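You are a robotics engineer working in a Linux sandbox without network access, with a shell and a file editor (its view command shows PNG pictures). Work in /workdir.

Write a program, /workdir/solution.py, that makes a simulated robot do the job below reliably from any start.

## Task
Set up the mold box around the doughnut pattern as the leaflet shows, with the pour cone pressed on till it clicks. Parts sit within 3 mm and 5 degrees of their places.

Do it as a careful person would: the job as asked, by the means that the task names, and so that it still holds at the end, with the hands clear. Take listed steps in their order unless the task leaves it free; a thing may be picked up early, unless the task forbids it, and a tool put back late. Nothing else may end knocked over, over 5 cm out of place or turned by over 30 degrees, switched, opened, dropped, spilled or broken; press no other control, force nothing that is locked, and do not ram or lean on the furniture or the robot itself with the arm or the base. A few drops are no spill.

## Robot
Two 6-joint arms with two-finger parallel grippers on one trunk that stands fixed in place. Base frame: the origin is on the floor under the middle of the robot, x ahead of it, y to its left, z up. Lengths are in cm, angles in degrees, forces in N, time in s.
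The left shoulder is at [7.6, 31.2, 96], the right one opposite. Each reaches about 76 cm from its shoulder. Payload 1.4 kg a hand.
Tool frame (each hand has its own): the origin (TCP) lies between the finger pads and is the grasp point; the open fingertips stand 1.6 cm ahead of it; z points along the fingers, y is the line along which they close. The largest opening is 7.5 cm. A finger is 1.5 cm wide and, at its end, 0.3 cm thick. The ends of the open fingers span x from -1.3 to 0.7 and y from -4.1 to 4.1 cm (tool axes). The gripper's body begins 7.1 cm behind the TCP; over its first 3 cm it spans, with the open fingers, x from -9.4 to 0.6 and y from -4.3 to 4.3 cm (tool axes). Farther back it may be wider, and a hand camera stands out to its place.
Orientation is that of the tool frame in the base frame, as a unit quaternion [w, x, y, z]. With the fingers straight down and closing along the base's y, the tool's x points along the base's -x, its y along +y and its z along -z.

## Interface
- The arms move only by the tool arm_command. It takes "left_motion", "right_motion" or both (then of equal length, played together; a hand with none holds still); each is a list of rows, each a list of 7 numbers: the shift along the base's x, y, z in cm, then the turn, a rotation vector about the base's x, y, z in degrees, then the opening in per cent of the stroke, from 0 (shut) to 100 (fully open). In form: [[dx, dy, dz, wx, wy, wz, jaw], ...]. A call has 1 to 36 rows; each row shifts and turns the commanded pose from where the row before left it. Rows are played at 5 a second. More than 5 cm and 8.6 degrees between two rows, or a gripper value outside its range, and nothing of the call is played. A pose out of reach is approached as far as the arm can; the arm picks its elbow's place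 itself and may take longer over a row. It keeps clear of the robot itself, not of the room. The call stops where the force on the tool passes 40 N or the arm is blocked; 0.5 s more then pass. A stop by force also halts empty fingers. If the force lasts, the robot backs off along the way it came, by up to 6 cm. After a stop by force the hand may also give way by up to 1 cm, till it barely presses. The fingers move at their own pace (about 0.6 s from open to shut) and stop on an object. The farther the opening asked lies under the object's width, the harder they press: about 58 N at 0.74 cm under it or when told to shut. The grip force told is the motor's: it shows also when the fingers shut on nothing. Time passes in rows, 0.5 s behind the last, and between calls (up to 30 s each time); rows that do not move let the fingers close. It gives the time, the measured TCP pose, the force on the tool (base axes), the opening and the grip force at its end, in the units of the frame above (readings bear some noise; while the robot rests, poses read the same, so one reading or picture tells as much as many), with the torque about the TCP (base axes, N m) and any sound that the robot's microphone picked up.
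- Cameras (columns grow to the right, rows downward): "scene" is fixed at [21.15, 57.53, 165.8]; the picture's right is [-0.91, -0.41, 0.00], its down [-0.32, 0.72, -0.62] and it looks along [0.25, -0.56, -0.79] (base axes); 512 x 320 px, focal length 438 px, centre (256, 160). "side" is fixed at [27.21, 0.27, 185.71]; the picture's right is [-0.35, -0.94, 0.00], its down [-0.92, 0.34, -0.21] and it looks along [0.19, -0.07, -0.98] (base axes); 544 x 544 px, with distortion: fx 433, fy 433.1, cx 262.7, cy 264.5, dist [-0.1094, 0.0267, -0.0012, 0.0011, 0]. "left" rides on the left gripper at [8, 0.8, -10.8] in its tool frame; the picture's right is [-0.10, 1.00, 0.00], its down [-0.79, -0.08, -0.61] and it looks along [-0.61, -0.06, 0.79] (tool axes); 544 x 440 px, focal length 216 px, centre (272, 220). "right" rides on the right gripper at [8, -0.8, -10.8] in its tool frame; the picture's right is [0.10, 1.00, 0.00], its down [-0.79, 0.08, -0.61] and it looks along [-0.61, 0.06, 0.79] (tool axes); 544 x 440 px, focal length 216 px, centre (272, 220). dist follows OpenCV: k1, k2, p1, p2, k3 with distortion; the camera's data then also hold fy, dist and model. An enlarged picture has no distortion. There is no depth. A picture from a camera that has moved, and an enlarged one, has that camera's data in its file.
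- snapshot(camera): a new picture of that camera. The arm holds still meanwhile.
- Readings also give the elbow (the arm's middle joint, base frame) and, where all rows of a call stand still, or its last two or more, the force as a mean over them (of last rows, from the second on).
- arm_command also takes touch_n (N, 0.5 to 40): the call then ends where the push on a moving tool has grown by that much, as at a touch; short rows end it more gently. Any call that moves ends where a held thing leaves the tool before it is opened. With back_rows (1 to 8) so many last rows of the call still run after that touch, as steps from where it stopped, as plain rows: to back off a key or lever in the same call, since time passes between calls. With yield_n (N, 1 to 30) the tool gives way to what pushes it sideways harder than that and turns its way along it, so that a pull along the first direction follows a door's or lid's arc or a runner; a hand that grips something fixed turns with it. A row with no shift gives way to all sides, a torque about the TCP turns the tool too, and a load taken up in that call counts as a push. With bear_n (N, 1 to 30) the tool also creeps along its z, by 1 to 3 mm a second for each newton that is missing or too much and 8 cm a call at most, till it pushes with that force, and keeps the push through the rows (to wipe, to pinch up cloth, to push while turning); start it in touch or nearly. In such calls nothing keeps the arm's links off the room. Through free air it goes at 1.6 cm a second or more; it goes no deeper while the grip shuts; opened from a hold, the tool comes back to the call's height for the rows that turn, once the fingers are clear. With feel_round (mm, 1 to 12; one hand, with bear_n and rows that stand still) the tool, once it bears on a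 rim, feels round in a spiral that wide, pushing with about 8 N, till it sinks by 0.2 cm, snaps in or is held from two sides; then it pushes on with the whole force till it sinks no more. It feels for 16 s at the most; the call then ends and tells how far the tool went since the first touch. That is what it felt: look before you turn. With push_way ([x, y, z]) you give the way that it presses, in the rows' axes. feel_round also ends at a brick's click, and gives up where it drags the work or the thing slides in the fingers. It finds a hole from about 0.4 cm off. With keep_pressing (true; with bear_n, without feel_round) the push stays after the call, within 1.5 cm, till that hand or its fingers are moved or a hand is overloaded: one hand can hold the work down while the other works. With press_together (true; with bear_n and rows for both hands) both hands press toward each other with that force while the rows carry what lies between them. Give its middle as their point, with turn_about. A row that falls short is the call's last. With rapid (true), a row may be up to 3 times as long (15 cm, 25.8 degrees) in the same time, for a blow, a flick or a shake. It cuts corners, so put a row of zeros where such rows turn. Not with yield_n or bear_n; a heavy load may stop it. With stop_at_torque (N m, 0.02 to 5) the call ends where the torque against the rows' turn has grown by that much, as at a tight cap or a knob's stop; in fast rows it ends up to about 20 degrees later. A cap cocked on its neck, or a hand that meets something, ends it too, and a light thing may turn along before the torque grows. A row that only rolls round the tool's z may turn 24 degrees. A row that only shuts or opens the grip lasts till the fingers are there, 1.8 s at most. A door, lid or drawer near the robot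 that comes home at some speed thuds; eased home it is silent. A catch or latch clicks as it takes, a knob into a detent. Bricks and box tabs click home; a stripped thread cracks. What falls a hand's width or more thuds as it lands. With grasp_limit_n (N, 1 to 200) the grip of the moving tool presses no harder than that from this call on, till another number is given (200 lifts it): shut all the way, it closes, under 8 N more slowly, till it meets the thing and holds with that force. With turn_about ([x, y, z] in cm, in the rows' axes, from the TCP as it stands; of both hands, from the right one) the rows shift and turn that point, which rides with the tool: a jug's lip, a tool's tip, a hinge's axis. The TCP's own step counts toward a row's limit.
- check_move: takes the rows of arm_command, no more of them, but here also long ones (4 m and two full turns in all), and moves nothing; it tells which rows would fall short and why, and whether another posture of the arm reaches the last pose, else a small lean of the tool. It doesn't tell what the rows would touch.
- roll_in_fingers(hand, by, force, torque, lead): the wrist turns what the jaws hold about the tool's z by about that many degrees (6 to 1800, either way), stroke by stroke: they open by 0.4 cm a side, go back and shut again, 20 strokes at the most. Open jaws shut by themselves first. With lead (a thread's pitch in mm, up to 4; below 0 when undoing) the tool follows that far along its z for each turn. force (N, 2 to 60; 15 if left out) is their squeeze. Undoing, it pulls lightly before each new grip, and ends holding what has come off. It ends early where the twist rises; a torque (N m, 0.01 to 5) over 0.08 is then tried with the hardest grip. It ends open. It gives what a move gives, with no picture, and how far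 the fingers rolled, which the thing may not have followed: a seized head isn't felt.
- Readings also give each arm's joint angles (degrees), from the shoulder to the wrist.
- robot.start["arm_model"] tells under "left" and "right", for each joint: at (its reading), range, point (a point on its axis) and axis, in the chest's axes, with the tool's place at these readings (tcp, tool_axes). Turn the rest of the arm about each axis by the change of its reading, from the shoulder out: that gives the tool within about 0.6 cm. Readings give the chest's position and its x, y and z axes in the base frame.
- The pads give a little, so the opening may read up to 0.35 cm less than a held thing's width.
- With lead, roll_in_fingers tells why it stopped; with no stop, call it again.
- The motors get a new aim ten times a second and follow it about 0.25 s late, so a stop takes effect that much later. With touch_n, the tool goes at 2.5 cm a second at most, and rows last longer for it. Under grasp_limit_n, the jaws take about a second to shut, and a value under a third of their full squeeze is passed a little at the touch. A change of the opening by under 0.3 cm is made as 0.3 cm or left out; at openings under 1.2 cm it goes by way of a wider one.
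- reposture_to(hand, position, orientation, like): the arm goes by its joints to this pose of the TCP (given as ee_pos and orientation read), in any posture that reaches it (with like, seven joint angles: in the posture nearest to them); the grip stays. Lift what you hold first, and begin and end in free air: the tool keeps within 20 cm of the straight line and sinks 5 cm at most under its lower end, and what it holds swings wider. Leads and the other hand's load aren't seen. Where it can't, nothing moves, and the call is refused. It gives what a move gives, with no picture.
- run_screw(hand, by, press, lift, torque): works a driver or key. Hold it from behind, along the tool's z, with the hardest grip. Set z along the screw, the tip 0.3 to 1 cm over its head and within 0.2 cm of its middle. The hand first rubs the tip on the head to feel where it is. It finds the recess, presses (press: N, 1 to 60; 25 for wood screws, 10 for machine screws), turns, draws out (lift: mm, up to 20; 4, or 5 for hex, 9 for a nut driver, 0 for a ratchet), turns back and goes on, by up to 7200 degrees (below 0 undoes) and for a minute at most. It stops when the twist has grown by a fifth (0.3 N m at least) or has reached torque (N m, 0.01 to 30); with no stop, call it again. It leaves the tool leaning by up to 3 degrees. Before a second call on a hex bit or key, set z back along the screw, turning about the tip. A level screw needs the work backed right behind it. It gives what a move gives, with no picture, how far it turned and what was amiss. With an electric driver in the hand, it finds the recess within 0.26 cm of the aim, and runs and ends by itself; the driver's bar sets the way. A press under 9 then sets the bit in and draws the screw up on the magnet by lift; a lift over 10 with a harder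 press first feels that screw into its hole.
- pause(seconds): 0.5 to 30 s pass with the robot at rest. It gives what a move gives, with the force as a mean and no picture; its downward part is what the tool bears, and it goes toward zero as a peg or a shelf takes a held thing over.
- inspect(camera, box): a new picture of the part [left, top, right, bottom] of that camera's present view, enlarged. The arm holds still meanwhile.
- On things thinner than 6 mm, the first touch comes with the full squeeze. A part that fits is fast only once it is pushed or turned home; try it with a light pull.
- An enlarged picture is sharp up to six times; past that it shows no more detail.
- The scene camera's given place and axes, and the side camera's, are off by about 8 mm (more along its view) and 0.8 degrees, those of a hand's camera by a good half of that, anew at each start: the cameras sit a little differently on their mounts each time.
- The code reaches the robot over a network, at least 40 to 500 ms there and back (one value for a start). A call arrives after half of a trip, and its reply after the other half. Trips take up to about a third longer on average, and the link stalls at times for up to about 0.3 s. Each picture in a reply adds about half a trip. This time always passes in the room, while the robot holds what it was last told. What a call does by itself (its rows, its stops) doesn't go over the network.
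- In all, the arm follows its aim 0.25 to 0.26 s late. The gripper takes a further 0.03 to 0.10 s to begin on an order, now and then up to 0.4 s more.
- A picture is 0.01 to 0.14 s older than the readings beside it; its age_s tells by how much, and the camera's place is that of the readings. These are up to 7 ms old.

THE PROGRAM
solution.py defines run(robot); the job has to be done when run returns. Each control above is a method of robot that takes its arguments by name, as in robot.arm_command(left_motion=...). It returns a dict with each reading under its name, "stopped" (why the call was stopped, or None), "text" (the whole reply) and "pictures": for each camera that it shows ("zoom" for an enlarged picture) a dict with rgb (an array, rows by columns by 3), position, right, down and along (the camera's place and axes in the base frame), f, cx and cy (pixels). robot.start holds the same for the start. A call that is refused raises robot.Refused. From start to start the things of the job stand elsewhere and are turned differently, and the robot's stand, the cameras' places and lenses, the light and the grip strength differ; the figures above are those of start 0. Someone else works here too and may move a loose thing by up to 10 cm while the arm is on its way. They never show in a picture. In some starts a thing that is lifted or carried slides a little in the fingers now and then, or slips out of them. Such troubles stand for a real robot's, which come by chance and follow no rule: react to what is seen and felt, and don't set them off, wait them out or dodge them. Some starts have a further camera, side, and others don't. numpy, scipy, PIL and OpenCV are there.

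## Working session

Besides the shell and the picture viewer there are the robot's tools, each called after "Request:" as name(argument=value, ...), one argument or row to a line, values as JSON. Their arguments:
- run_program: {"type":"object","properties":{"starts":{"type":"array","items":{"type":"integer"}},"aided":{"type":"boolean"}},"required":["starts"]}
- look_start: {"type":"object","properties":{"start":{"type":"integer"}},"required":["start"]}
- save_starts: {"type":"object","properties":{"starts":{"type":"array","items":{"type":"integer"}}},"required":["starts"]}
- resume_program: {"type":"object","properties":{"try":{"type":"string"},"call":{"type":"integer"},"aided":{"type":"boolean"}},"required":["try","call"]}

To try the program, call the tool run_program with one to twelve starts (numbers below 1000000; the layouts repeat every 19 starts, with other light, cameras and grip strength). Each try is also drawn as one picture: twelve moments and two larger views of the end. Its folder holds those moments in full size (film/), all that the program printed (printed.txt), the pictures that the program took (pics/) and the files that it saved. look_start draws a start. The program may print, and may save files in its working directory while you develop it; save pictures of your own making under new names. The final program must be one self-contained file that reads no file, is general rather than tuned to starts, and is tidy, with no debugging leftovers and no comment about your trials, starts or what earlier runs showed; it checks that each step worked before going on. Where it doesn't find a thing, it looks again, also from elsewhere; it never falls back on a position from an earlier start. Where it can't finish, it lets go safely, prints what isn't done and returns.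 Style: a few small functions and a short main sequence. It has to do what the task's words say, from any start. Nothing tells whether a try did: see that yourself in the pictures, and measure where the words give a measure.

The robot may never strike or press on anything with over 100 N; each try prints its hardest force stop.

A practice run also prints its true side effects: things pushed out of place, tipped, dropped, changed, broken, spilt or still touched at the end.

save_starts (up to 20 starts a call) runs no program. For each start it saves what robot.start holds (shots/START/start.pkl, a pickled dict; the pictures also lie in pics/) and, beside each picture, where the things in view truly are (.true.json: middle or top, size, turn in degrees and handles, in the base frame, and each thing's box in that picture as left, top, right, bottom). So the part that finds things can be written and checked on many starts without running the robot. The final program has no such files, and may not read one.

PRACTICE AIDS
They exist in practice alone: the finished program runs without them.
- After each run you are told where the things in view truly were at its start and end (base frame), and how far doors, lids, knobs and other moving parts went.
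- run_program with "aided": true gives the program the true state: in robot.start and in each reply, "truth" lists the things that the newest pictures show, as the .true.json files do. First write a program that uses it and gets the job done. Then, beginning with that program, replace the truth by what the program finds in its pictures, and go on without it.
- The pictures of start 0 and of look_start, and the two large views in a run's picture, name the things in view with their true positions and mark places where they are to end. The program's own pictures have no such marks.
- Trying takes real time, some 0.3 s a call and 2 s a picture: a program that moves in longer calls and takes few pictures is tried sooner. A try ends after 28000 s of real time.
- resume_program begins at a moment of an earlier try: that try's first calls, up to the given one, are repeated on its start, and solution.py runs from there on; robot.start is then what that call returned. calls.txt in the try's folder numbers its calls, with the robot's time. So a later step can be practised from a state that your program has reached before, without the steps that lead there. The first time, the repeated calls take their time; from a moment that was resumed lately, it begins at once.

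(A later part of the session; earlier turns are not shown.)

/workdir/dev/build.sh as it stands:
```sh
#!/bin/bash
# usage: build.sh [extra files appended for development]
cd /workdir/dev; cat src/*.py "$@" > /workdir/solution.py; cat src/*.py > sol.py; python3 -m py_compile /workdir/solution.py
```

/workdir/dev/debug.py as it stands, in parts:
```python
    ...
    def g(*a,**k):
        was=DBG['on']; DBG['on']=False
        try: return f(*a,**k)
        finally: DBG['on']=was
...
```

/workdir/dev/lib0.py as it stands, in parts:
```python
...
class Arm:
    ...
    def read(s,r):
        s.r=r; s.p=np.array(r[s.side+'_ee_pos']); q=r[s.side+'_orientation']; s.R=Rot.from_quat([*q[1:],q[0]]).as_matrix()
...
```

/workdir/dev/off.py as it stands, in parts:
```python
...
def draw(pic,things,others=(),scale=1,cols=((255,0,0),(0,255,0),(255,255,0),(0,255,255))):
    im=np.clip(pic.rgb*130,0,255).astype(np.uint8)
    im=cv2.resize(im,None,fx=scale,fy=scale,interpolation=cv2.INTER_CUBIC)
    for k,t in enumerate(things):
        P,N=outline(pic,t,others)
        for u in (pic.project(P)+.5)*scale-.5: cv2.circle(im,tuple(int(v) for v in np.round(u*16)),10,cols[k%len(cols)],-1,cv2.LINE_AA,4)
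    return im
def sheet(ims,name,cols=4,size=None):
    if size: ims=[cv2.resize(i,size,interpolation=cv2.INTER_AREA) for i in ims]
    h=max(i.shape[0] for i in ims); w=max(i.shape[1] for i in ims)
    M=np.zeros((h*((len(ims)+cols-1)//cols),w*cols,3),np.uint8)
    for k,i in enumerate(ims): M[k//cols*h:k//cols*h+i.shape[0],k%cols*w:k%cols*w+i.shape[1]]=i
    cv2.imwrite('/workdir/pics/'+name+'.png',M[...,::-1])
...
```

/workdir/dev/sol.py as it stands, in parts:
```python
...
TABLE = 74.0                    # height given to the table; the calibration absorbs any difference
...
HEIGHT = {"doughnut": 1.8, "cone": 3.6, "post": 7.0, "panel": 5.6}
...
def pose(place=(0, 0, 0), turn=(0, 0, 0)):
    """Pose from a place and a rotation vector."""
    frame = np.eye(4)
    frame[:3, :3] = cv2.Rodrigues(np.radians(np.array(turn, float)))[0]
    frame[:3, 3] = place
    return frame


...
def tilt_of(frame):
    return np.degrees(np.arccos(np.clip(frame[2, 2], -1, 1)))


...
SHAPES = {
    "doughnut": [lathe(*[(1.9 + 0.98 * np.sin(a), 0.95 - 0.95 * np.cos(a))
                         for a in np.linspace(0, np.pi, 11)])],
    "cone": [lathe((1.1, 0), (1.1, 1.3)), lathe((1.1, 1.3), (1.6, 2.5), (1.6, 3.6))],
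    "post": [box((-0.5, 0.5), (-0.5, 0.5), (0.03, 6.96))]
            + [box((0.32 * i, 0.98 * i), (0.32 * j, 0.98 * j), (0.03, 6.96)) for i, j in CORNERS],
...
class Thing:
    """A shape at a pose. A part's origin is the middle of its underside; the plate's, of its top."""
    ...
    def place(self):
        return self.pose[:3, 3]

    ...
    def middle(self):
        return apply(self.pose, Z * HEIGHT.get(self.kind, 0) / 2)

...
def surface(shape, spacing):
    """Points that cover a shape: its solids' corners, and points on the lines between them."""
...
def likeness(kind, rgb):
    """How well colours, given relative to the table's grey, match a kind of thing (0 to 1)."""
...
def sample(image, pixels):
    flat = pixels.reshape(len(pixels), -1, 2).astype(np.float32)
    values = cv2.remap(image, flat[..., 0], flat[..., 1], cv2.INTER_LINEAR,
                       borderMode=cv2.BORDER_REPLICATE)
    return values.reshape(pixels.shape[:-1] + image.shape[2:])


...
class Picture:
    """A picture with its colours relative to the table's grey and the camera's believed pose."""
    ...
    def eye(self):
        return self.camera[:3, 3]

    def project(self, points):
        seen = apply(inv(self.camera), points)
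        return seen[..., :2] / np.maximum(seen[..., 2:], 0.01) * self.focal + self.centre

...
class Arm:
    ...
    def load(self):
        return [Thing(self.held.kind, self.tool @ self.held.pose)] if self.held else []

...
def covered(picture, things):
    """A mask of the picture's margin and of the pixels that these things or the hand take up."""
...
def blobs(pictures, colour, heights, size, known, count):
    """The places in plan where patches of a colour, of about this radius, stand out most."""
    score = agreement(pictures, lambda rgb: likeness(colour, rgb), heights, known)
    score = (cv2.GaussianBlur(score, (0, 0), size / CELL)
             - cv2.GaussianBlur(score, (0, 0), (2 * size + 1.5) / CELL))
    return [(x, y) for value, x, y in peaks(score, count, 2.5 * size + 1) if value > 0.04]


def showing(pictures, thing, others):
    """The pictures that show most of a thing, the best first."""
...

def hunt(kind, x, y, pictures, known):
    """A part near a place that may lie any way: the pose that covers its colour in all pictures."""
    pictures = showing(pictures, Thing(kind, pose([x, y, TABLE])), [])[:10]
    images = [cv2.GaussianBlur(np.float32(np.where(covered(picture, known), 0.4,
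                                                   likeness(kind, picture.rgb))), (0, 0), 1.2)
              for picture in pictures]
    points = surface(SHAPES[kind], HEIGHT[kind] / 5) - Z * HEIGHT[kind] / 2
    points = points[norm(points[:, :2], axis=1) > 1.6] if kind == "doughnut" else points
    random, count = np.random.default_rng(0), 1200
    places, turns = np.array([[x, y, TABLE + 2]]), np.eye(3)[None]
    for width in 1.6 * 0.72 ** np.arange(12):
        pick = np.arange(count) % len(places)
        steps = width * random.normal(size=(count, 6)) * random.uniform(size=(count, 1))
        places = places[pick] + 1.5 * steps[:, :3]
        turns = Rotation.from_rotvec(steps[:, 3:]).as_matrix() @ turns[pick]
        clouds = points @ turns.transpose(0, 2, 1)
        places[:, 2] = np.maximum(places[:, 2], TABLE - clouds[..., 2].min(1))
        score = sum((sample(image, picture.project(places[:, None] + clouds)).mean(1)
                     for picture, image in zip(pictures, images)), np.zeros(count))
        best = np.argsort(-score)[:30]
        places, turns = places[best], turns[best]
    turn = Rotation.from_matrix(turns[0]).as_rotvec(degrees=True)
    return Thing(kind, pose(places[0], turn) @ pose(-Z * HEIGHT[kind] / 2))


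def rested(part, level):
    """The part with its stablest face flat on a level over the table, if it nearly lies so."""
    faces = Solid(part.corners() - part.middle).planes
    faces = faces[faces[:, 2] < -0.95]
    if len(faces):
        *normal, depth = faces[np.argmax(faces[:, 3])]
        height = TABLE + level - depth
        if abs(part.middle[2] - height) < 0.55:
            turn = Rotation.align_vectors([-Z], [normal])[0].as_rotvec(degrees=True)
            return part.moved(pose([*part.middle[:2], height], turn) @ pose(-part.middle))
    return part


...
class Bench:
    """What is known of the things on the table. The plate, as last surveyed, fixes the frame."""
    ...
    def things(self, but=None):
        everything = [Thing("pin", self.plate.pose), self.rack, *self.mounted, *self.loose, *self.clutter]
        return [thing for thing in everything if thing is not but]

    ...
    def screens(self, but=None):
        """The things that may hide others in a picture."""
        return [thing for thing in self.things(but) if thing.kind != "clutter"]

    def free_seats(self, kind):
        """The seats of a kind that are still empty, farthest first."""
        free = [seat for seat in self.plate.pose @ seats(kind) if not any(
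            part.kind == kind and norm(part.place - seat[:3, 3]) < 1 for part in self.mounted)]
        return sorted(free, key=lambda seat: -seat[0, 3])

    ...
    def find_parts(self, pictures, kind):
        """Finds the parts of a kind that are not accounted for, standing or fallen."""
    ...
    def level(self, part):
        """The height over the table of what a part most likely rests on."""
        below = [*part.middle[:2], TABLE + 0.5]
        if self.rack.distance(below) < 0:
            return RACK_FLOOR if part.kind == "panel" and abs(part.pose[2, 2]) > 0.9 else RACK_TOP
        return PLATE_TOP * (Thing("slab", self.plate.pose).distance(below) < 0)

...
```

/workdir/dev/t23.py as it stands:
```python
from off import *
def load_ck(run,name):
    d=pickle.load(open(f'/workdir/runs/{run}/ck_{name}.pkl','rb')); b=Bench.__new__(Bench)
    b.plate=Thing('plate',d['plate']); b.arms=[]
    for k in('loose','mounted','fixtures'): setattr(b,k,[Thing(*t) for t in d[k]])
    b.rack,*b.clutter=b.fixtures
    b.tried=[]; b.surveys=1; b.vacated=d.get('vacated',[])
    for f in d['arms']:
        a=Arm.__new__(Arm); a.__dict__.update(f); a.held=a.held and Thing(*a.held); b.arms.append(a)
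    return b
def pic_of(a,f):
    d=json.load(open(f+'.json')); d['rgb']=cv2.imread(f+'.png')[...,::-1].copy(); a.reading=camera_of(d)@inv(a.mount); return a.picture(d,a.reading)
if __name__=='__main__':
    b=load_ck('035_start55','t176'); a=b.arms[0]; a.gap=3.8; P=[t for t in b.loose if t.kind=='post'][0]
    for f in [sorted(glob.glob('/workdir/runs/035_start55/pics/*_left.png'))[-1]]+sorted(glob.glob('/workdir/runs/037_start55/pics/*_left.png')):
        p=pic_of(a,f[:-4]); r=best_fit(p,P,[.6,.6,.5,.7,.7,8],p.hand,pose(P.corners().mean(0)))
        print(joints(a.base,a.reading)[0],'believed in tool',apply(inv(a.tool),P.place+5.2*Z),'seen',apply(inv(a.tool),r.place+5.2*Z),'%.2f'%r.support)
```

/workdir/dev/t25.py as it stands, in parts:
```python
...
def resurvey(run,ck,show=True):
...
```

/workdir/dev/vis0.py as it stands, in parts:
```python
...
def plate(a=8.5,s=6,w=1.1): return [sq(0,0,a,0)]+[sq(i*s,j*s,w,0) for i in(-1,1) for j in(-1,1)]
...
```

```bash
cd /workdir/dev; cat t25.py; for r in 049_start79 050_start81 051_start84; do echo == $r; grep -v align ../runs/$r/log.txt | cut -c1-140; ls ../runs/$r | grep ck_ | tr '\n' ' '; done
```

```text
from t23 import *
import sys
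def resurvey(run,ck,show=True):
    b=load_ck(run,ck); n=pickle.load(open(f'/workdir/runs/{run}/ck_{ck}.pkl','rb'))['n']
    calls=[l.split() for l in open(f'/workdir/runs/{run}/calls.txt')]
    skip=sum(c[-1] in('snapshot','inspect') for c in calls[:n])
    R=Replay(run); R.files=R.files[skip-(sum(c[-1] in('snapshot','inspect') for c in calls)-len(R.files)):]
    sol.Arm.travel=sol.Arm.settle=lambda *a,**k:None
    for a in b.arms: a.robot=R; a.gap=7.5; a.held=None
    keep={}
    if int(run[:3])<43: sol.Arm.see_fingertips=lambda *a:None
    _fp=sol.Bench.find_parts
    def fp(s,pics,kind): keep['p']=pics; _fp(s,pics,kind)
    sol.Bench.find_parts=fp
    t0=time.time(); b.survey(); sol.Bench.find_parts=_fp
    odd=[t for t in b.loose if tilt_of(t.pose)>1]
    print(run,'%.0fs'%(time.time()-t0),b.plate.place,round(yaw_of(b.plate.pose)),[len(a.sightings) for a in b.arms],len(b.loose),len(b.mounted),[(t.kind,(t.middle-b.plate.place).round(1),round(tilt_of(t.pose)),t.pose[:3,2].round(2)) for t in odd])
    ims=[]
    for t in odd:
        for p in showing(keep['p'],t,b.screens(t))[:4]:
            im=draw(p,[t],p.hand,3); u=(p.project(t.middle)*3).astype(int); u=np.clip(u,180,np.array(im.shape[1::-1])-180); ims.append(im[u[1]-180:u[1]+180,u[0]-180:u[0]+180])
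    return b,ims
if __name__=='__main__':
    _c=sol.confirm
    def confirm(g,*a):
        r=_c(g,*a)
        if os.environ.get('V'): print('   ',g.kind,g.middle.round(1),round(tilt_of(g.pose)),'%.2f'%r[0])
        return r
    sol.confirm=confirm; ims=[]
    for a in sys.argv[1:]: ims+=resurvey(*a.split(':'))[1]
    if ims: sheet(ims,'a',4)
== 049_start79
#288 panel l0.5 t25 a0 h7>-5 [55. 14.]>[48.  4.]
  seen (array([-0.16,  0.21, -0.01]), '0.91')
  seen (array([-0.03,  0.01,  0.01]), '0.94')
TROUBLE 303 dev drop of the panel
survey 2 7 []
#389 panel l0.7 t15 a0 h7>-5 [55. 18.]>[48.  4.]
  seen (array([-0.26,  0.14, -0.01]), '0.89')
  seen (array([-0.02,  0.02,  0.03]), '0.92')
  entered [-0.17  0.33  4.66] True
  letgo z 76.15
  seated (array([ 0.,  0., -0.]), '0.64')
#426 panel l0.4 t25 a0 h7>-5 [54. 21.]>[47. -8.]
  seen (array([-0.63,  0.36, -0.25]), '0.92')
  seen (array([-0.06,  0.03,  0.02]), '0.90')
  entered [-0.12  0.67  5.27] False
  entered [-0.36  0.34  4.78] True
  letgo z 76.28
  seated (array([ 0.03, -0.1 ,  0.06]), '0.87')
TROUBLE 473 no panel was found
survey 0 9 []
TROUBLE 557 no panel was found
survey 0 9 []
TROUBLE 641 no panel was found
survey 0 9 []
TROUBLE 725 no panel was found
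ck_288.pkl ck_389.pkl ck_426.pkl ck_473.pkl ck_557.pkl ck_641.pkl ck_725.pkl ck_s307.pkl ck_s474.pkl ck_s558.pkl ck_s642.pkl ck_t303.pkl ck_t473.pkl ck_t557.pkl ck_t641.pkl ck_t725.pkl == 050_start81
#339 panel l0.4 t25 a0 h-11>-87 [59. 25.]>[44. -2.]
  seen (array([ 0.13, -0.21, -0.19]), '0.92')
  seen (array([0.03, 0.06, 0.01]), '0.92')
TROUBLE 354 dev drop of the panel
survey 0 9 []
TROUBLE 432 no panel was found
survey 0 9 []
TROUBLE 506 no panel was found
survey 0 9 []
TROUBLE 583 no panel was found
survey 1 9 [('panel', array([76. , 19.2, 79.2]), 117)]
#664 panel l1.1 t15 a0 h-93>-87 [78. 20.]>[44. -2.]
  seen None
TROUBLE 668 the panel is not where it was
ck_339.pkl ck_432.pkl ck_506.pkl ck_583.pkl ck_664.pkl ck_s358.pkl ck_s433.pkl ck_s507.pkl ck_s584.pkl ck_t354.pkl ck_t432.pkl ck_t506.pkl ck_t583.pkl ck_t668.pkl == 051_start84
#271 panel l3.3 t55 a0 h-26>-94 [42. 19.]>[59.  4.]
  seen (array([-0.04,  0.01,  0.07]), '0.92')
  seen (array([0.03, 0.01, 0.03]), '0.92')
TROUBLE 286 dev drop of the panel
survey 4 6 [('panel', array([40.6, 15.5, 74.2]), 90)]
#368 panel l3.6 t45 a0 h-26>-94 [44. 22.]>[60.  3.]
  seen (array([ 0.04, -0.05,  0.06]), '0.94')
  seen (array([0.02, 0.01, 0.07]), '0.91')
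  entered [-0.75 -1.87  4.43] False
  entered [-0.34  0.2   4.44] True
  letgo z 76.49
  seated (array([ 0.39, -0.02, -0.04]), '1.00')
#417 panel l0.4 t25 a0 h-26>-4 [46. 25.]>[54. 10.]
  seen (array([-0.01, -0.04,  0.03]), '0.91')
  seen (array([ 0.09, -0.08,  0.03]), '0.88')
  entered [-0.35  0.37  4.81] True
  letgo z 76.35
  seated (array([0.04, 0.02, 0.04]), '0.80')
#453 panel l0.4 t25 a0 h-26>-4 [47. 28.]>[53. -2.]
  seen (array([ 0.02, -0.03, -0.03]), '0.89')
  seen (array([0.01, 0.14, 0.07]), '0.89')
  entered [ 0.   -0.03  5.  ] True
  letgo z 76.55
  seated (array([ 0.02, -0.  ,  0.04]), '0.86')
TROUBLE 489 the panel is out of reach
survey 1 9 [('panel', array([40.5, 15.1, 75.5]), 69)]
#572 panel r8.0 t90 a-0 h-27>86 [42. 17.]>[48.  4.] L4
  seen (array([-0.17,  0.03, -0.21]), '0.94')
  seen (array([-0.25,  0.03, -0.01]), '0.98')
  entered [0.04 0.02 4.39] True
  letgo z 79.79
  seated (array([-0.09,  0.28,  3.  ]), '0.85')
TROUBLE 603 the panel is not in its seat
survey 1 9 []
#687 panel l3.6 t25 a-1 h-90>-93 [48.  4.]>[47.  4.]
  seen (array([0.19, 0.17, 0.41]), '0.89')
  seen (array([-0.01,  0.07,  0.11]), '0.88')
  entered [-0.06 -0.28  4.9 ] True
  letgo z 76.45
  seated (array([ 0.05, -0.  ,  0.12]), '1.00')
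ck_271.pkl ck_368.pkl ck_417.pkl ck_453.pkl ck_489.pkl ck_572.pkl ck_687.pkl ck_s290.pkl ck_s490.pkl ck_s604.pkl ck_t286.pkl ck_t489.pkl ck_t603.pkl 
```

```bash
cd /workdir/runs; python3 - <<'E'
from PIL import Image
ims=[Image.open(f'/workdir/runs/{r}/film.png').crop((0,600,640,1000)) for r in ('049_start79','050_start81')]
o=Image.new('RGB',(1280,400)); [o.paste(im,(640*i,0)) for i,im in enumerate(ims)]; o.save('/tmp/a.png')
E
```

```text
(no output)
```

View /tmp/a.png

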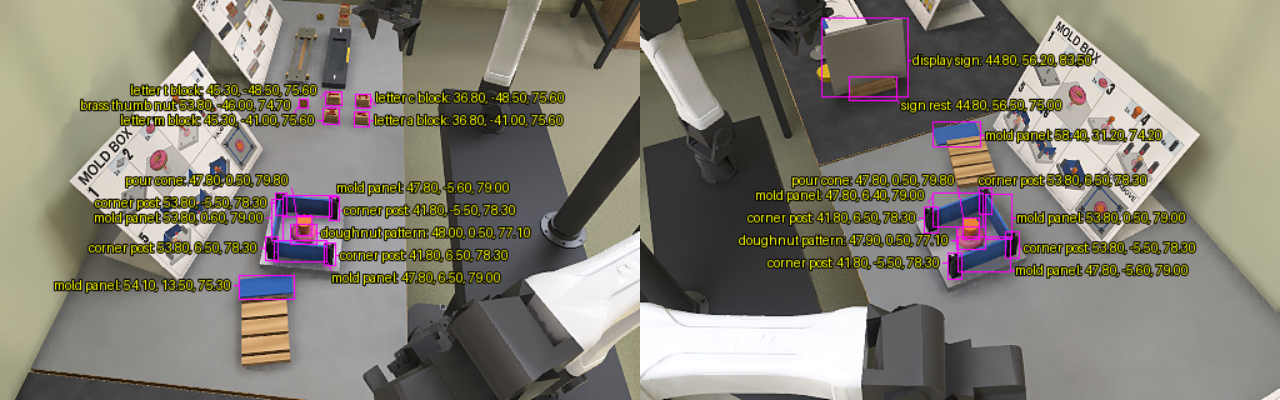

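```bash
cd /workdir/dev; cat t23.py | head -40; export OMP_NUM_THREADS=1; ./build.sh; (V=1 python3 t25.py 049_start79:s474 2>&1 | grep -v " 0 0\.\| 0 1\." > /tmp/o1 &  V=1 python3 t25.py 050_start81:s358 2>&1 | grep -v " 0 0\.\| 0 1\." > /tmp/o2; wait); cat /tmp/o1 /tmp/o2
```

```text
from off import *
def load_ck(run,name):
    d=pickle.load(open(f'/workdir/runs/{run}/ck_{name}.pkl','rb')); b=Bench.__new__(Bench)
    b.plate=Thing('plate',d['plate']); b.arms=[]
    for k in('loose','mounted','fixtures'): setattr(b,k,[Thing(*t) for t in d[k]])
    b.rack,*b.clutter=b.fixtures
    b.tried=[]; b.surveys=1; b.vacated=d.get('vacated',[])
    for f in d['arms']:
        a=Arm.__new__(Arm); a.__dict__.update(f); a.held=a.held and Thing(*a.held); b.arms.append(a)
    return b
def pic_of(a,f):
    d=json.load(open(f+'.json')); d['rgb']=cv2.imread(f+'.png')[...,::-1].copy(); a.reading=camera_of(d)@inv(a.mount); return a.picture(d,a.reading)
if __name__=='__main__':
    b=load_ck('035_start55','t176'); a=b.arms[0]; a.gap=3.8; P=[t for t in b.loose if t.kind=='post'][0]
    for f in [sorted(glob.glob('/workdir/runs/035_start55/pics/*_left.png'))[-1]]+sorted(glob.glob('/workdir/runs/037_start55/pics/*_left.png')):
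        p=pic_of(a,f[:-4]); r=best_fit(p,P,[.6,.6,.5,.7,.7,8],p.hand,pose(P.corners().mean(0)))
        print(joints(a.base,a.reading)[0],'believed in tool',apply(inv(a.tool),P.place+5.2*Z),'seen',apply(inv(a.tool),r.place+5.2*Z),'%.2f'%r.support)
    panel [54.8 10.6 76.2] 45 0.31
    panel [54.8 10.5 76. ] 134 0.34
    panel [ 71.2 -15.1  78.6] 121 0.24
    panel [73.3 -5.6 79.7] 85 0.17
    panel [54.7 10.6 76.1] 47 0.34
    panel [54.8 10.6 76.2] 45 0.34
    panel [ 71.5 -15.9  79.2] 90 0.24
    panel [72.3 -9.8 79.5] 114 0.22
049_start79 12s [47.65 -1.69 76.2 ] -5 [8, 8] 0 9 []
    panel [56.1 27.7 76.4] 86 0.21
    panel [57.2 27.5 76.3] 77 0.20
    panel [77.7 19.1 78.4] 59 0.39
    panel [79.3  4.9 78.4] 84 0.31
    panel [55.9 27.6 76.5] 86 0.23
    panel [57.4 27.7 76.7] 78 0.34
    panel [77.9  4.4 78.9] 88 0.32
    panel [76.5 13.  78.8] 102 0.37
050_start81 11s [49.83 -1.71 76.2 ] 3 [8, 8] 0 9 []
```

```bash
cd /workdir/dev; cat > t32.py <<'E'
# caches the pictures of re-surveys, for work on the search
from t25 import *
def cache(run,ck):
    f=f'/tmp/sv_{run}_{ck}.pkl'
    if not os.path.exists(f):
        keep={}
        _fp=sol.Bench.find_parts
        def fp(s,pics,kind):
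            if not keep:
                T=lambda L:[(t.kind,t.pose) for t in L]
                keep.update(pics=[(p.data,p.camera,(p.data['rgb'][5,5]/p.rgb[5,5]),T(p.hand)) for p in pics],plate=s.plate.pose,rack=s.rack.pose,loose=T(s.loose),mounted=T(s.mounted))
        sol.Bench.find_parts=fp; resurvey(run,ck); sol.Bench.find_parts=_fp; pickle.dump(keep,open(f,'wb'))
    d=pickle.load(open(f,'rb')); b=Bench.__new__(Bench); T=lambda L:[Thing(*t) for t in L]
    b.plate=Thing('plate',d['plate']); b.rack=Thing('rack',d['rack']); b.loose=T(d['loose']); b.mounted=T(d['mounted']); b.clutter=[]
    return b,[Picture(a,c,g,T(h)) for a,c,g,h in d['pics']]
def crops(pics,things,b,n=8,t0=None):
    ims=[]; t=things[0]
    for p in showing(pics,t,[])[:n]:
        im=draw(p,things,p.hand,2); u=(p.project(t.middle)*2).astype(int); u=np.clip(u,150,np.array(im.shape[1::-1])-150); ims.append(im[u[1]-150:u[1]+150,u[0]-150:u[0]+150])
    return ims
if __name__=='__main__':
    ims=[]
    for (run,ck),(x,y) in ((('049_start79','s474'),(54.8,10.6)),(('050_start81','s358'),(58,28))):
        b,P=cache(run,ck); g=hunt('panel',x,y,P,b.screens()); print(g.middle,tilt_of(g.pose),b.rack.place); ims+=crops(P,[g,b.rack],b)
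    sheet(ims,'a',4)
E
OMP_NUM_THREADS=1 python3 t32.py; grep -n "def sheet" -A6 off.py; grep -n "def draw" -A8 off.py
```

```text
049_start79 7s [47.65 -1.69 76.2 ] -5 [8, 8] 0 9 []
[54.78 10.57 76.17] 44.821698326517314 [54.42 19.59 74.  ]
050_start81 6s [49.83 -1.71 76.2 ] 3 [8, 8] 0 9 []
[57.11 27.51 76.33] 78.23033034619398 [58.31 19.55 74.  ]
22:def sheet(ims,name,cols=4,size=None):
23-    if size: ims=[cv2.resize(i,size,interpolation=cv2.INTER_AREA) for i in ims]
24-    h=max(i.shape[0] for i in ims); w=max(i.shape[1] for i in ims)
25-    M=np.zeros((h*((len(ims)+cols-1)//cols),w*cols,3),np.uint8)
26-    for k,i in enumerate(ims): M[k//cols*h:k//cols*h+i.shape[0],k%cols*w:k%cols*w+i.shape[1]]=i
27-    cv2.imwrite('/workdir/pics/'+name+'.png',M[...,::-1])
28-def truth(n):
15:def draw(pic,things,others=(),scale=1,cols=((255,0,0),(0,255,0),(255,255,0),(0,255,255))):
16-    im=np.clip(pic.rgb*130,0,255).astype(np.uint8)
17-    im=cv2.resize(im,None,fx=scale,fy=scale,interpolation=cv2.INTER_CUBIC)
18-    for k,t in enumerate(things):
19-        P,N=outline(pic,t,others)
20-        for u in (pic.project(P)+.5)*scale-.5: cv2.circle(im,tuple(int(v) for v in np.round(u*16)),10,cols[k%len(cols)],-1,cv2.LINE_AA,4)
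21-    return im
22-def sheet(ims,name,cols=4,size=None):
23-    if size: ims=[cv2.resize(i,size,interpolation=cv2.INTER_AREA) for i in ims]
```

View /tmp/a.png

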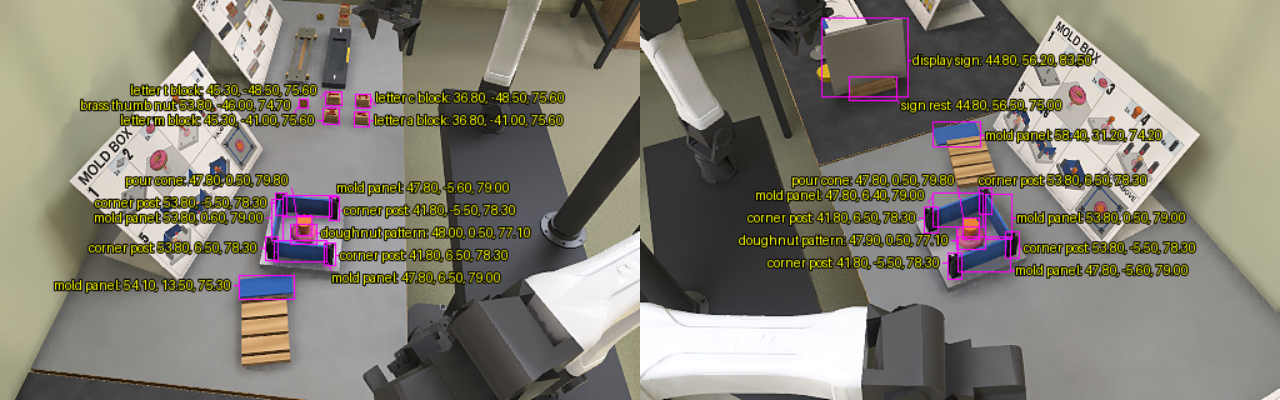

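View /workdir/pics/a.png

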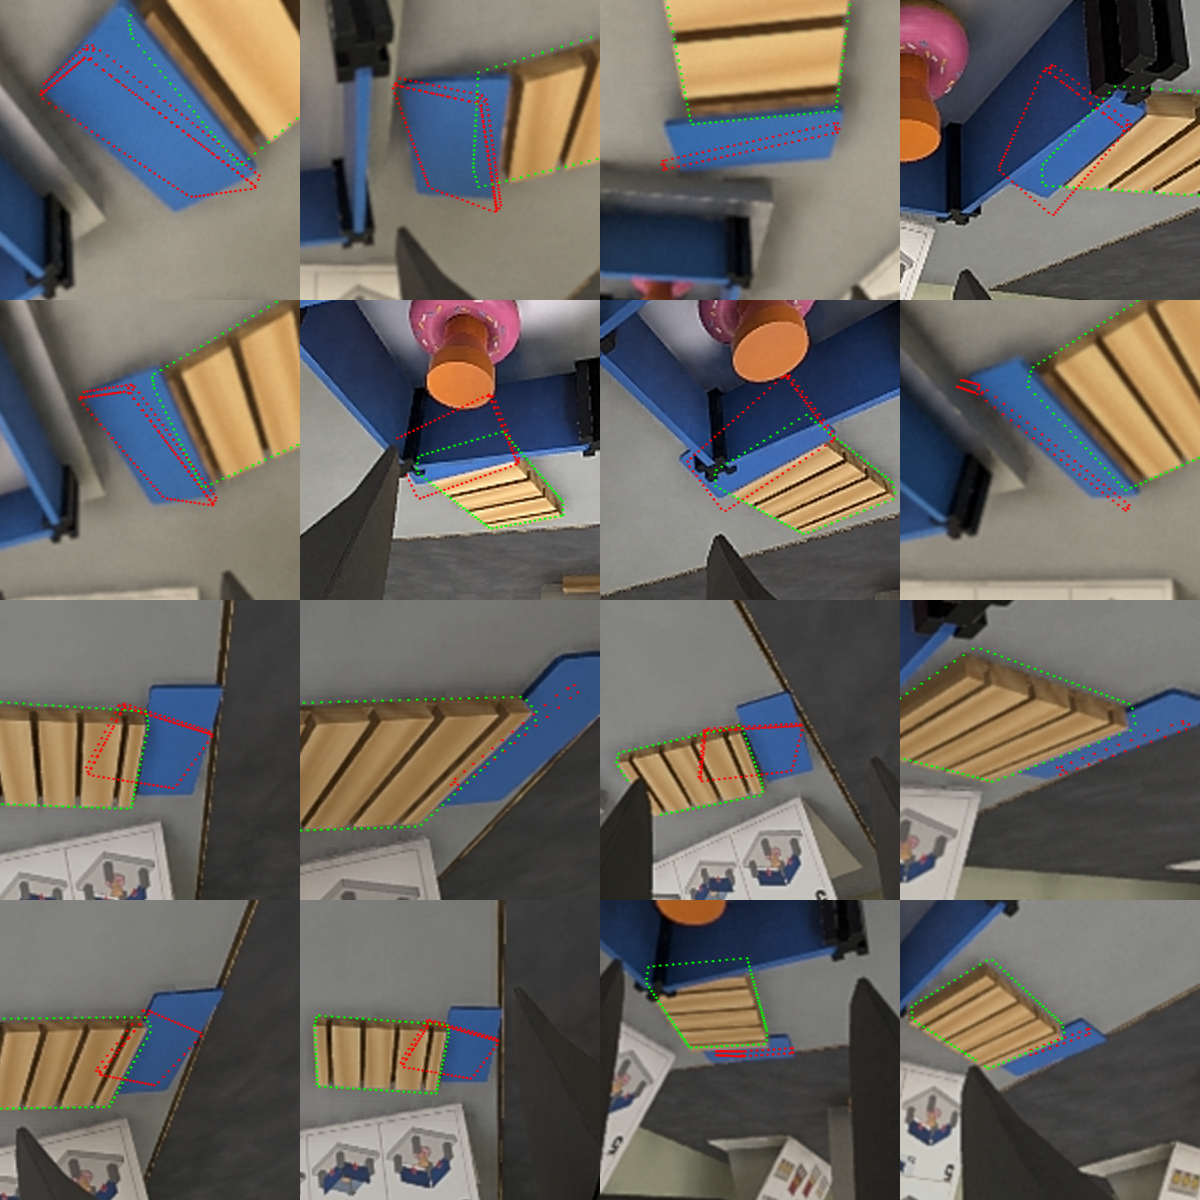

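```bash
cd /workdir/dev; cat > /tmp/e.py <<'E'
s=open('src/50_finding.py').read()
a=s.index('def hunt'); b=s.index('def rested')
s=s[:a]+'''def colour_evidence(picture, kind, known):
    """An image that is positive where a new part of a kind shows, and negative where none can be."""
    match = np.maximum(likeness(kind, picture.rgb), 0.4 * covered(picture, known))
    match[covered(picture, [thing for thing in known if thing.kind == kind]) > 0] = 0.4
    return cv2.GaussianBlur(np.float32(match - 0.5), (0, 0), 1.2)


def coverage(picture, evidence, clouds):
    """For each cloud of points, roughly the sum of the evidence over the area that it covers."""
    pixels = picture.project(clouds)
    spread = pixels - pixels.mean(1, keepdims=True)
    area = np.sqrt(np.abs(np.linalg.det(spread.transpose(0, 2, 1) @ spread)))
    return area * sample(evidence, pixels).mean(1)


def hunt(kind, x, y, pictures, known):
    """A part near a place that may lie any way: the pose that covers its colour in all pictures."""
    pictures = showing(pictures, Thing(kind, pose([x, y, TABLE])), [])[:10]
    images = [colour_evidence(picture, kind, known) * norm(picture.eye - [x, y, TABLE]) ** 2
              for picture in pictures]
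    points = surface(SHAPES[kind], HEIGHT[kind] / 5) - Z * HEIGHT[kind] / 2
    points = points[norm(points[:, :2], axis=1) > 1.6] if kind == "doughnut" else points
    random, count = np.random.default_rng(0), 1200
    places, turns = np.array([[x, y, TABLE + 2]]), np.eye(3)[None]
    for width in 1.6 * 0.76 ** np.arange(15):
        pick = np.arange(count) % len(places)
        steps = width * random.normal(size=(count, 6)) * random.uniform(size=(count, 1))
        places = places[pick] + 2 * steps[:, :3]
        turns = Rotation.from_rotvec(steps[:, 3:]).as_matrix() @ turns[pick]
        clouds = 0.92 * points @ turns.transpose(0, 2, 1)
        places[:, 2] = np.maximum(places[:, 2], TABLE - clouds[..., 2].min(1))
        score = sum((coverage(picture, image, places[:, None] + clouds)
                     for picture, image in zip(pictures, images)), np.zeros(count))
        best = np.argsort(-score)[:30]
        places, turns = places[best], turns[best]
    turn = Rotation.from_matrix(turns[0]).as_rotvec(degrees=True)
    return Thing(kind, pose(places[0], turn) @ pose(-Z * HEIGHT[kind] / 2))


'''+s[b:]
open('src/50_finding.py','w').write(s)
E
python3 /tmp/e.py; cp sol.py sol_old.py; ./build.sh; ls ../runs/0{39,40,41,43,44}*/ck_s*.pkl
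cat > t33.py <<'E'
from t32 import *
from multiprocessing import Pool
CASES=[l.split(':') for l in '039_start41:t174 040_start50:t180 043_start63:s* 043_start71:s* 043_start72:s85 043_start73:s370 044_start76:s* 049_start79:s307 049_start79:s474 049_start79:s558 050_start81:s358 050_start81:s433 050_start81:s507 051_start84:s290 051_start84:s490 051_start84:s604'.split()]
CASES=[(r,os.path.basename(f)[3:-4]) for r,c in CASES for f in sorted(glob.glob(f'/workdir/runs/{r}/ck_{c}.pkl'))[:2]]
def go(c):
    try: b,P=cache(*c)
    except Exception as e: return '%s %r'%(c,e),[]
    t0=time.time(); R=[]; _c=sol.confirm
    def confirm(g,*a):
        r=_c(g,*a); R.append(r); return r
    sol.confirm=confirm; m=len(b.mounted)
    for k in HEIGHT: b.find_parts(P,k)
    sol.confirm=_c
    odd=[t for t in b.loose if tilt_of(t.pose)>1 or t.place[2]>75]+b.mounted[m:]
    left=sum(len(b.free_seats(k)) for k in HEIGHT)-len(b.loose)
    mer=lambda t:max([r[0] for r in R if norm(r[1].middle-t.middle)<.5]+[0])
    false={}
    for v,t in R:
        if all(norm(t.middle-o.middle)>3 for o in b.loose+b.mounted if o.kind==t.kind): false[t.kind]=max(false.get(t.kind,(0,)),(round(float(v),2),*map(int,t.middle.round())))
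    return '%s %s %.0fs missing %d %s other %s'%(*c,time.time()-t0,left,[(t.kind,t.middle.round(1),round(tilt_of(t.pose)),'%.2f'%mer(t)) for t in odd],false),sum([crops(P,[t],b,3) for t in odd],[])
if __name__=='__main__':
    ims=[]
    for t,i in Pool(2).imap(go,[c for c in CASES if not sys.argv[1:] or any(a in c[0] for a in sys.argv[1:])]): print(t.replace('array','')); ims+=i
    sheet(ims,'a',9,(170,170))
E
OMP_NUM_THREADS=1 timeout 570 python3 t33.py | grep missing
```

```text
../runs/039_start41/ck_s174.pkl
../runs/040_start50/ck_s180.pkl
../runs/041_start55/ck_s176.pkl
../runs/041_start55/ck_s264.pkl
../runs/041_start55/ck_s408.pkl
../runs/041_start55/ck_s516.pkl
../runs/043_start57/ck_s230.pkl
../runs/043_start57/ck_s326.pkl
../runs/043_start63/ck_s190.pkl
../runs/043_start63/ck_s269.pkl
../runs/043_start63/ck_s81.pkl
../runs/043_start64/ck_s135.pkl
../runs/043_start64/ck_s220.pkl
../runs/043_start70/ck_s102.pkl
../runs/043_start70/ck_s180.pkl
../runs/043_start70/ck_s257.pkl
../runs/043_start71/ck_s185.pkl
../runs/043_start71/ck_s260.pkl
../runs/043_start71/ck_s87.pkl
../runs/043_start72/ck_s151.pkl
../runs/043_start72/ck_s226.pkl
../runs/043_start72/ck_s85.pkl
../runs/043_start73/ck_s370.pkl
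../runs/043_start73/ck_s487.pkl
../runs/043_start73/ck_s76.pkl
../runs/043_start74/ck_s199.pkl
../runs/044_start76/ck_s179.pkl
../runs/044_start76/ck_s255.pkl
../runs/044_start77/ck_s104.pkl
../runs/044_start78/ck_s354.pkl
../runs/044_start91/ck_s442.pkl
043_start63 s190 41s missing 0 [('doughnut', ([ 58.3, -40.6,  76.6]), 118, '0.69')] other {'doughnut': (0.43, 47, -13, 76), 'cone': (0.65, 51, -49, 75), 'post': (0.22, 22, 5, 78)}
043_start63 s269 34s missing 0 [('doughnut', ([ 57.8, -39.3,  76.8]), 99, '0.62')] other {'doughnut': (0.48, 51, -49, 75), 'cone': (0.71, 51, -48, 75), 'post': (0.36, 59, -55, 78)}
043_start71 s185 44s missing 0 [('doughnut', ([53.2,  4.8, 77.1]), 0, '1.00')] other {'doughnut': (0.6, 48, -37, 76), 'cone': (0.72, 48, -37, 75), 'post': (0.41, 22, 9, 78)}
043_start71 s260 40s missing 0 [('doughnut', ([52.9,  4.6, 77.1]), 0, '0.99')] other {'doughnut': (0.68, 47, -44, 76), 'cone': (0.76, 47, -44, 75), 'post': (0.39, 25, -45, 78)}
043_start72 s85 42s missing 0 [('doughnut', ([ 50.5, -30. ,  76.3]), 136, '0.64')] other {'doughnut': (0.6, 50, -6, 76), 'cone': (0.73, 51, -38, 75), 'post': (0.28, 22, 9, 78)}
043_start73 s370 9s missing 1 [] other {'panel': (0.43, 52, 4, 82)}
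044_start76 s179 4s missing 0 [] other {'post': (0.32, 22, 9, 78)}
044_start76 s255 12s missing 0 [('post', ([52.3, 19.9, 75. ]), 90, '0.97')] other {'post': (0.65, 51, -50, 75)}
049_start79 s307 8s missing 0 [('panel', ([54.6, 11. , 75.7]), 70, '0.77')] other {'panel': (0.24, 71, -15, 79)}
049_start79 s474 6s missing 0 [('panel', ([55.2, 10.7, 75.1]), 112, '0.92')] other {'panel': (0.27, 74, -6, 79)}
049_start79 s558 6s missing 0 [('panel', ([55.5, 10.8, 74.8]), 111, '0.87')] other {'panel': (0.27, 71, -15, 79)}
050_start81 s358 6s missing 0 [('panel', ([58.8, 29.6, 74.2]), 90, '0.80')] other {'panel': (0.35, 79, 5, 79)}
050_start81 s433 5s missing 0 [('panel', ([59. , 29.6, 74.2]), 90, '0.84')] other {'panel': (0.29, 79, 5, 79)}
050_start81 s507 5s missing 0 [('panel', ([59. , 29.6, 74.2]), 90, '0.83')] other {'panel': (0.33, 84, 4, 79)}
051_start84 s290 9s missing 0 [('panel', ([40.5, 15.4, 75. ]), 73, '0.88')] other {'panel': (0.31, 83, 19, 77)}
051_start84 s490 6s missing 0 [('panel', ([40.5, 15.1, 75.4]), 72, '0.82')] other {'panel': (0.22, 83, 25, 78)}
051_start84 s604 7s missing 0 [('panel', ([47.8,  4. , 81.8]), 0, '0.70')] other {'panel': (0.47, 78, 14, 79)}
```

View /workdir/pics/a.png

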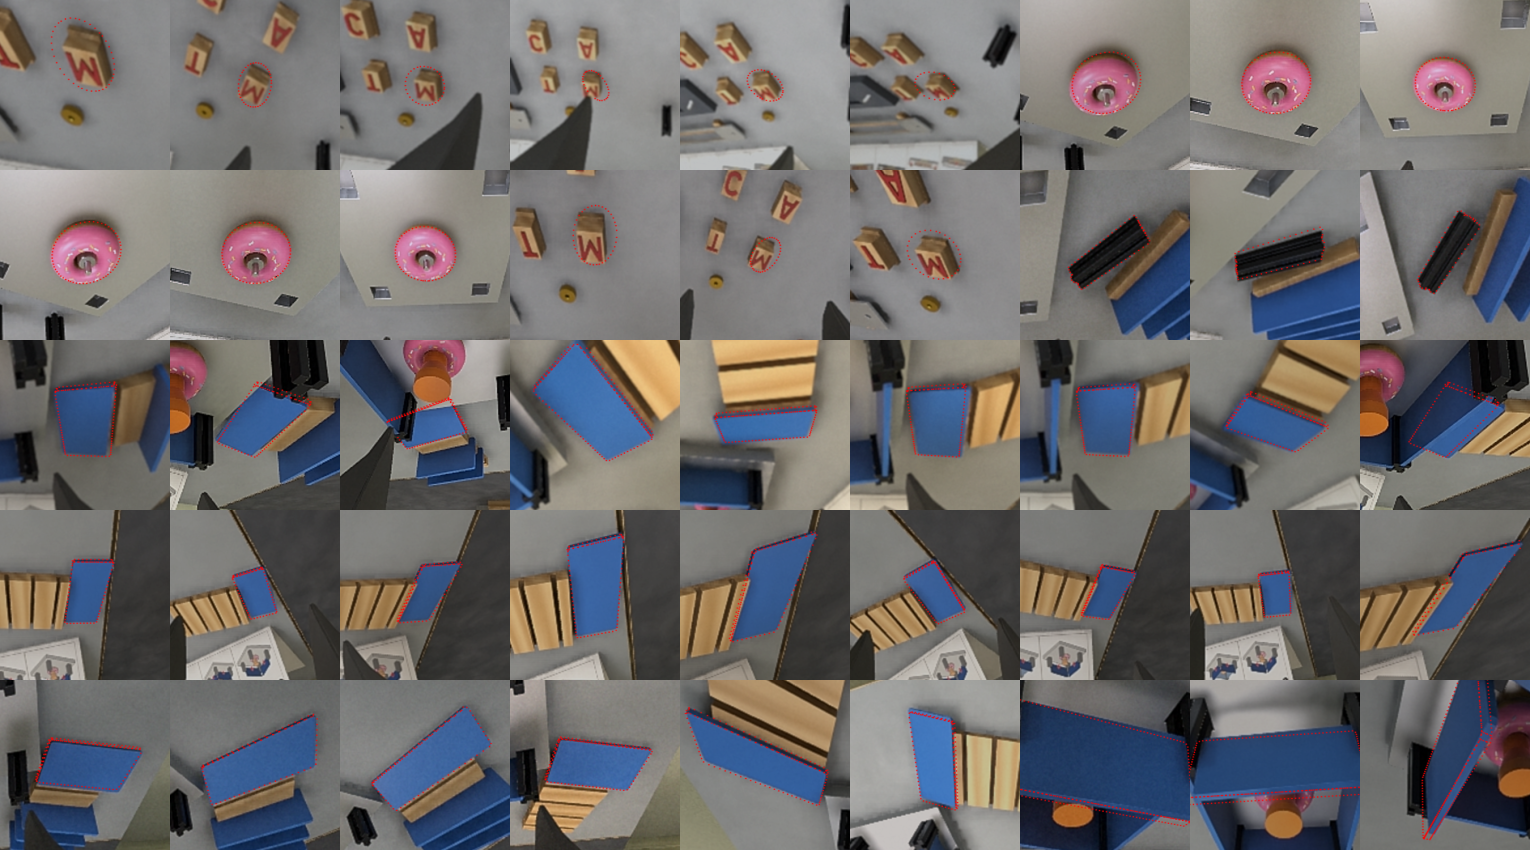

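```bash
cd /workdir/dev; cat > t34.py <<'E'
from t32 import *
ims=[]
for c,place in ((('043_start72','s85'),None),(('043_start63','s190'),'plate'),(('043_start73','s370'),'plate')):
    b,P=cache(*c)
    if place is None:
        import sol_old
        G=[hunt('doughnut',x,y,P,b.screens()) for x,y in blobs(P,'doughnut',(1,),1.9,b.screens(),6)]
        for g in G: print(g.middle,tilt_of(g.pose),confirm(rested(g,b.level(g)),P,b.screens())[0])
        ims+=sum([crops(P,[g],b,2) for g in G[:4]],[])
    else: ims+=crops(P,[Thing('pin',b.plate.pose)],b,4)
sheet(ims,'b',4)
E
OMP_NUM_THREADS=1 python3 t34.py; grep -o "doughnut pattern middle [^;]*" ../runs/043_start72/*.txt | head
```

```text
[ 50.99 -30.09  76.34] 119.4406311513944 0.64362905129695
[49.83 -6.61 75.53] 17.50933093289876 0.5996100707313519
[ 69.05 -10.98  76.35] 81.55669721891361 0.5760010028801246
[ 42.71 -30.4   76.24] 76.05836074654948 0.49848917575022395
[ 51.01 -30.15  76.28] 59.198971462095344 0.6206051064225601
[ 43.37 -38.68  75.42] 38.29036403307718 0.2990040438932811
```

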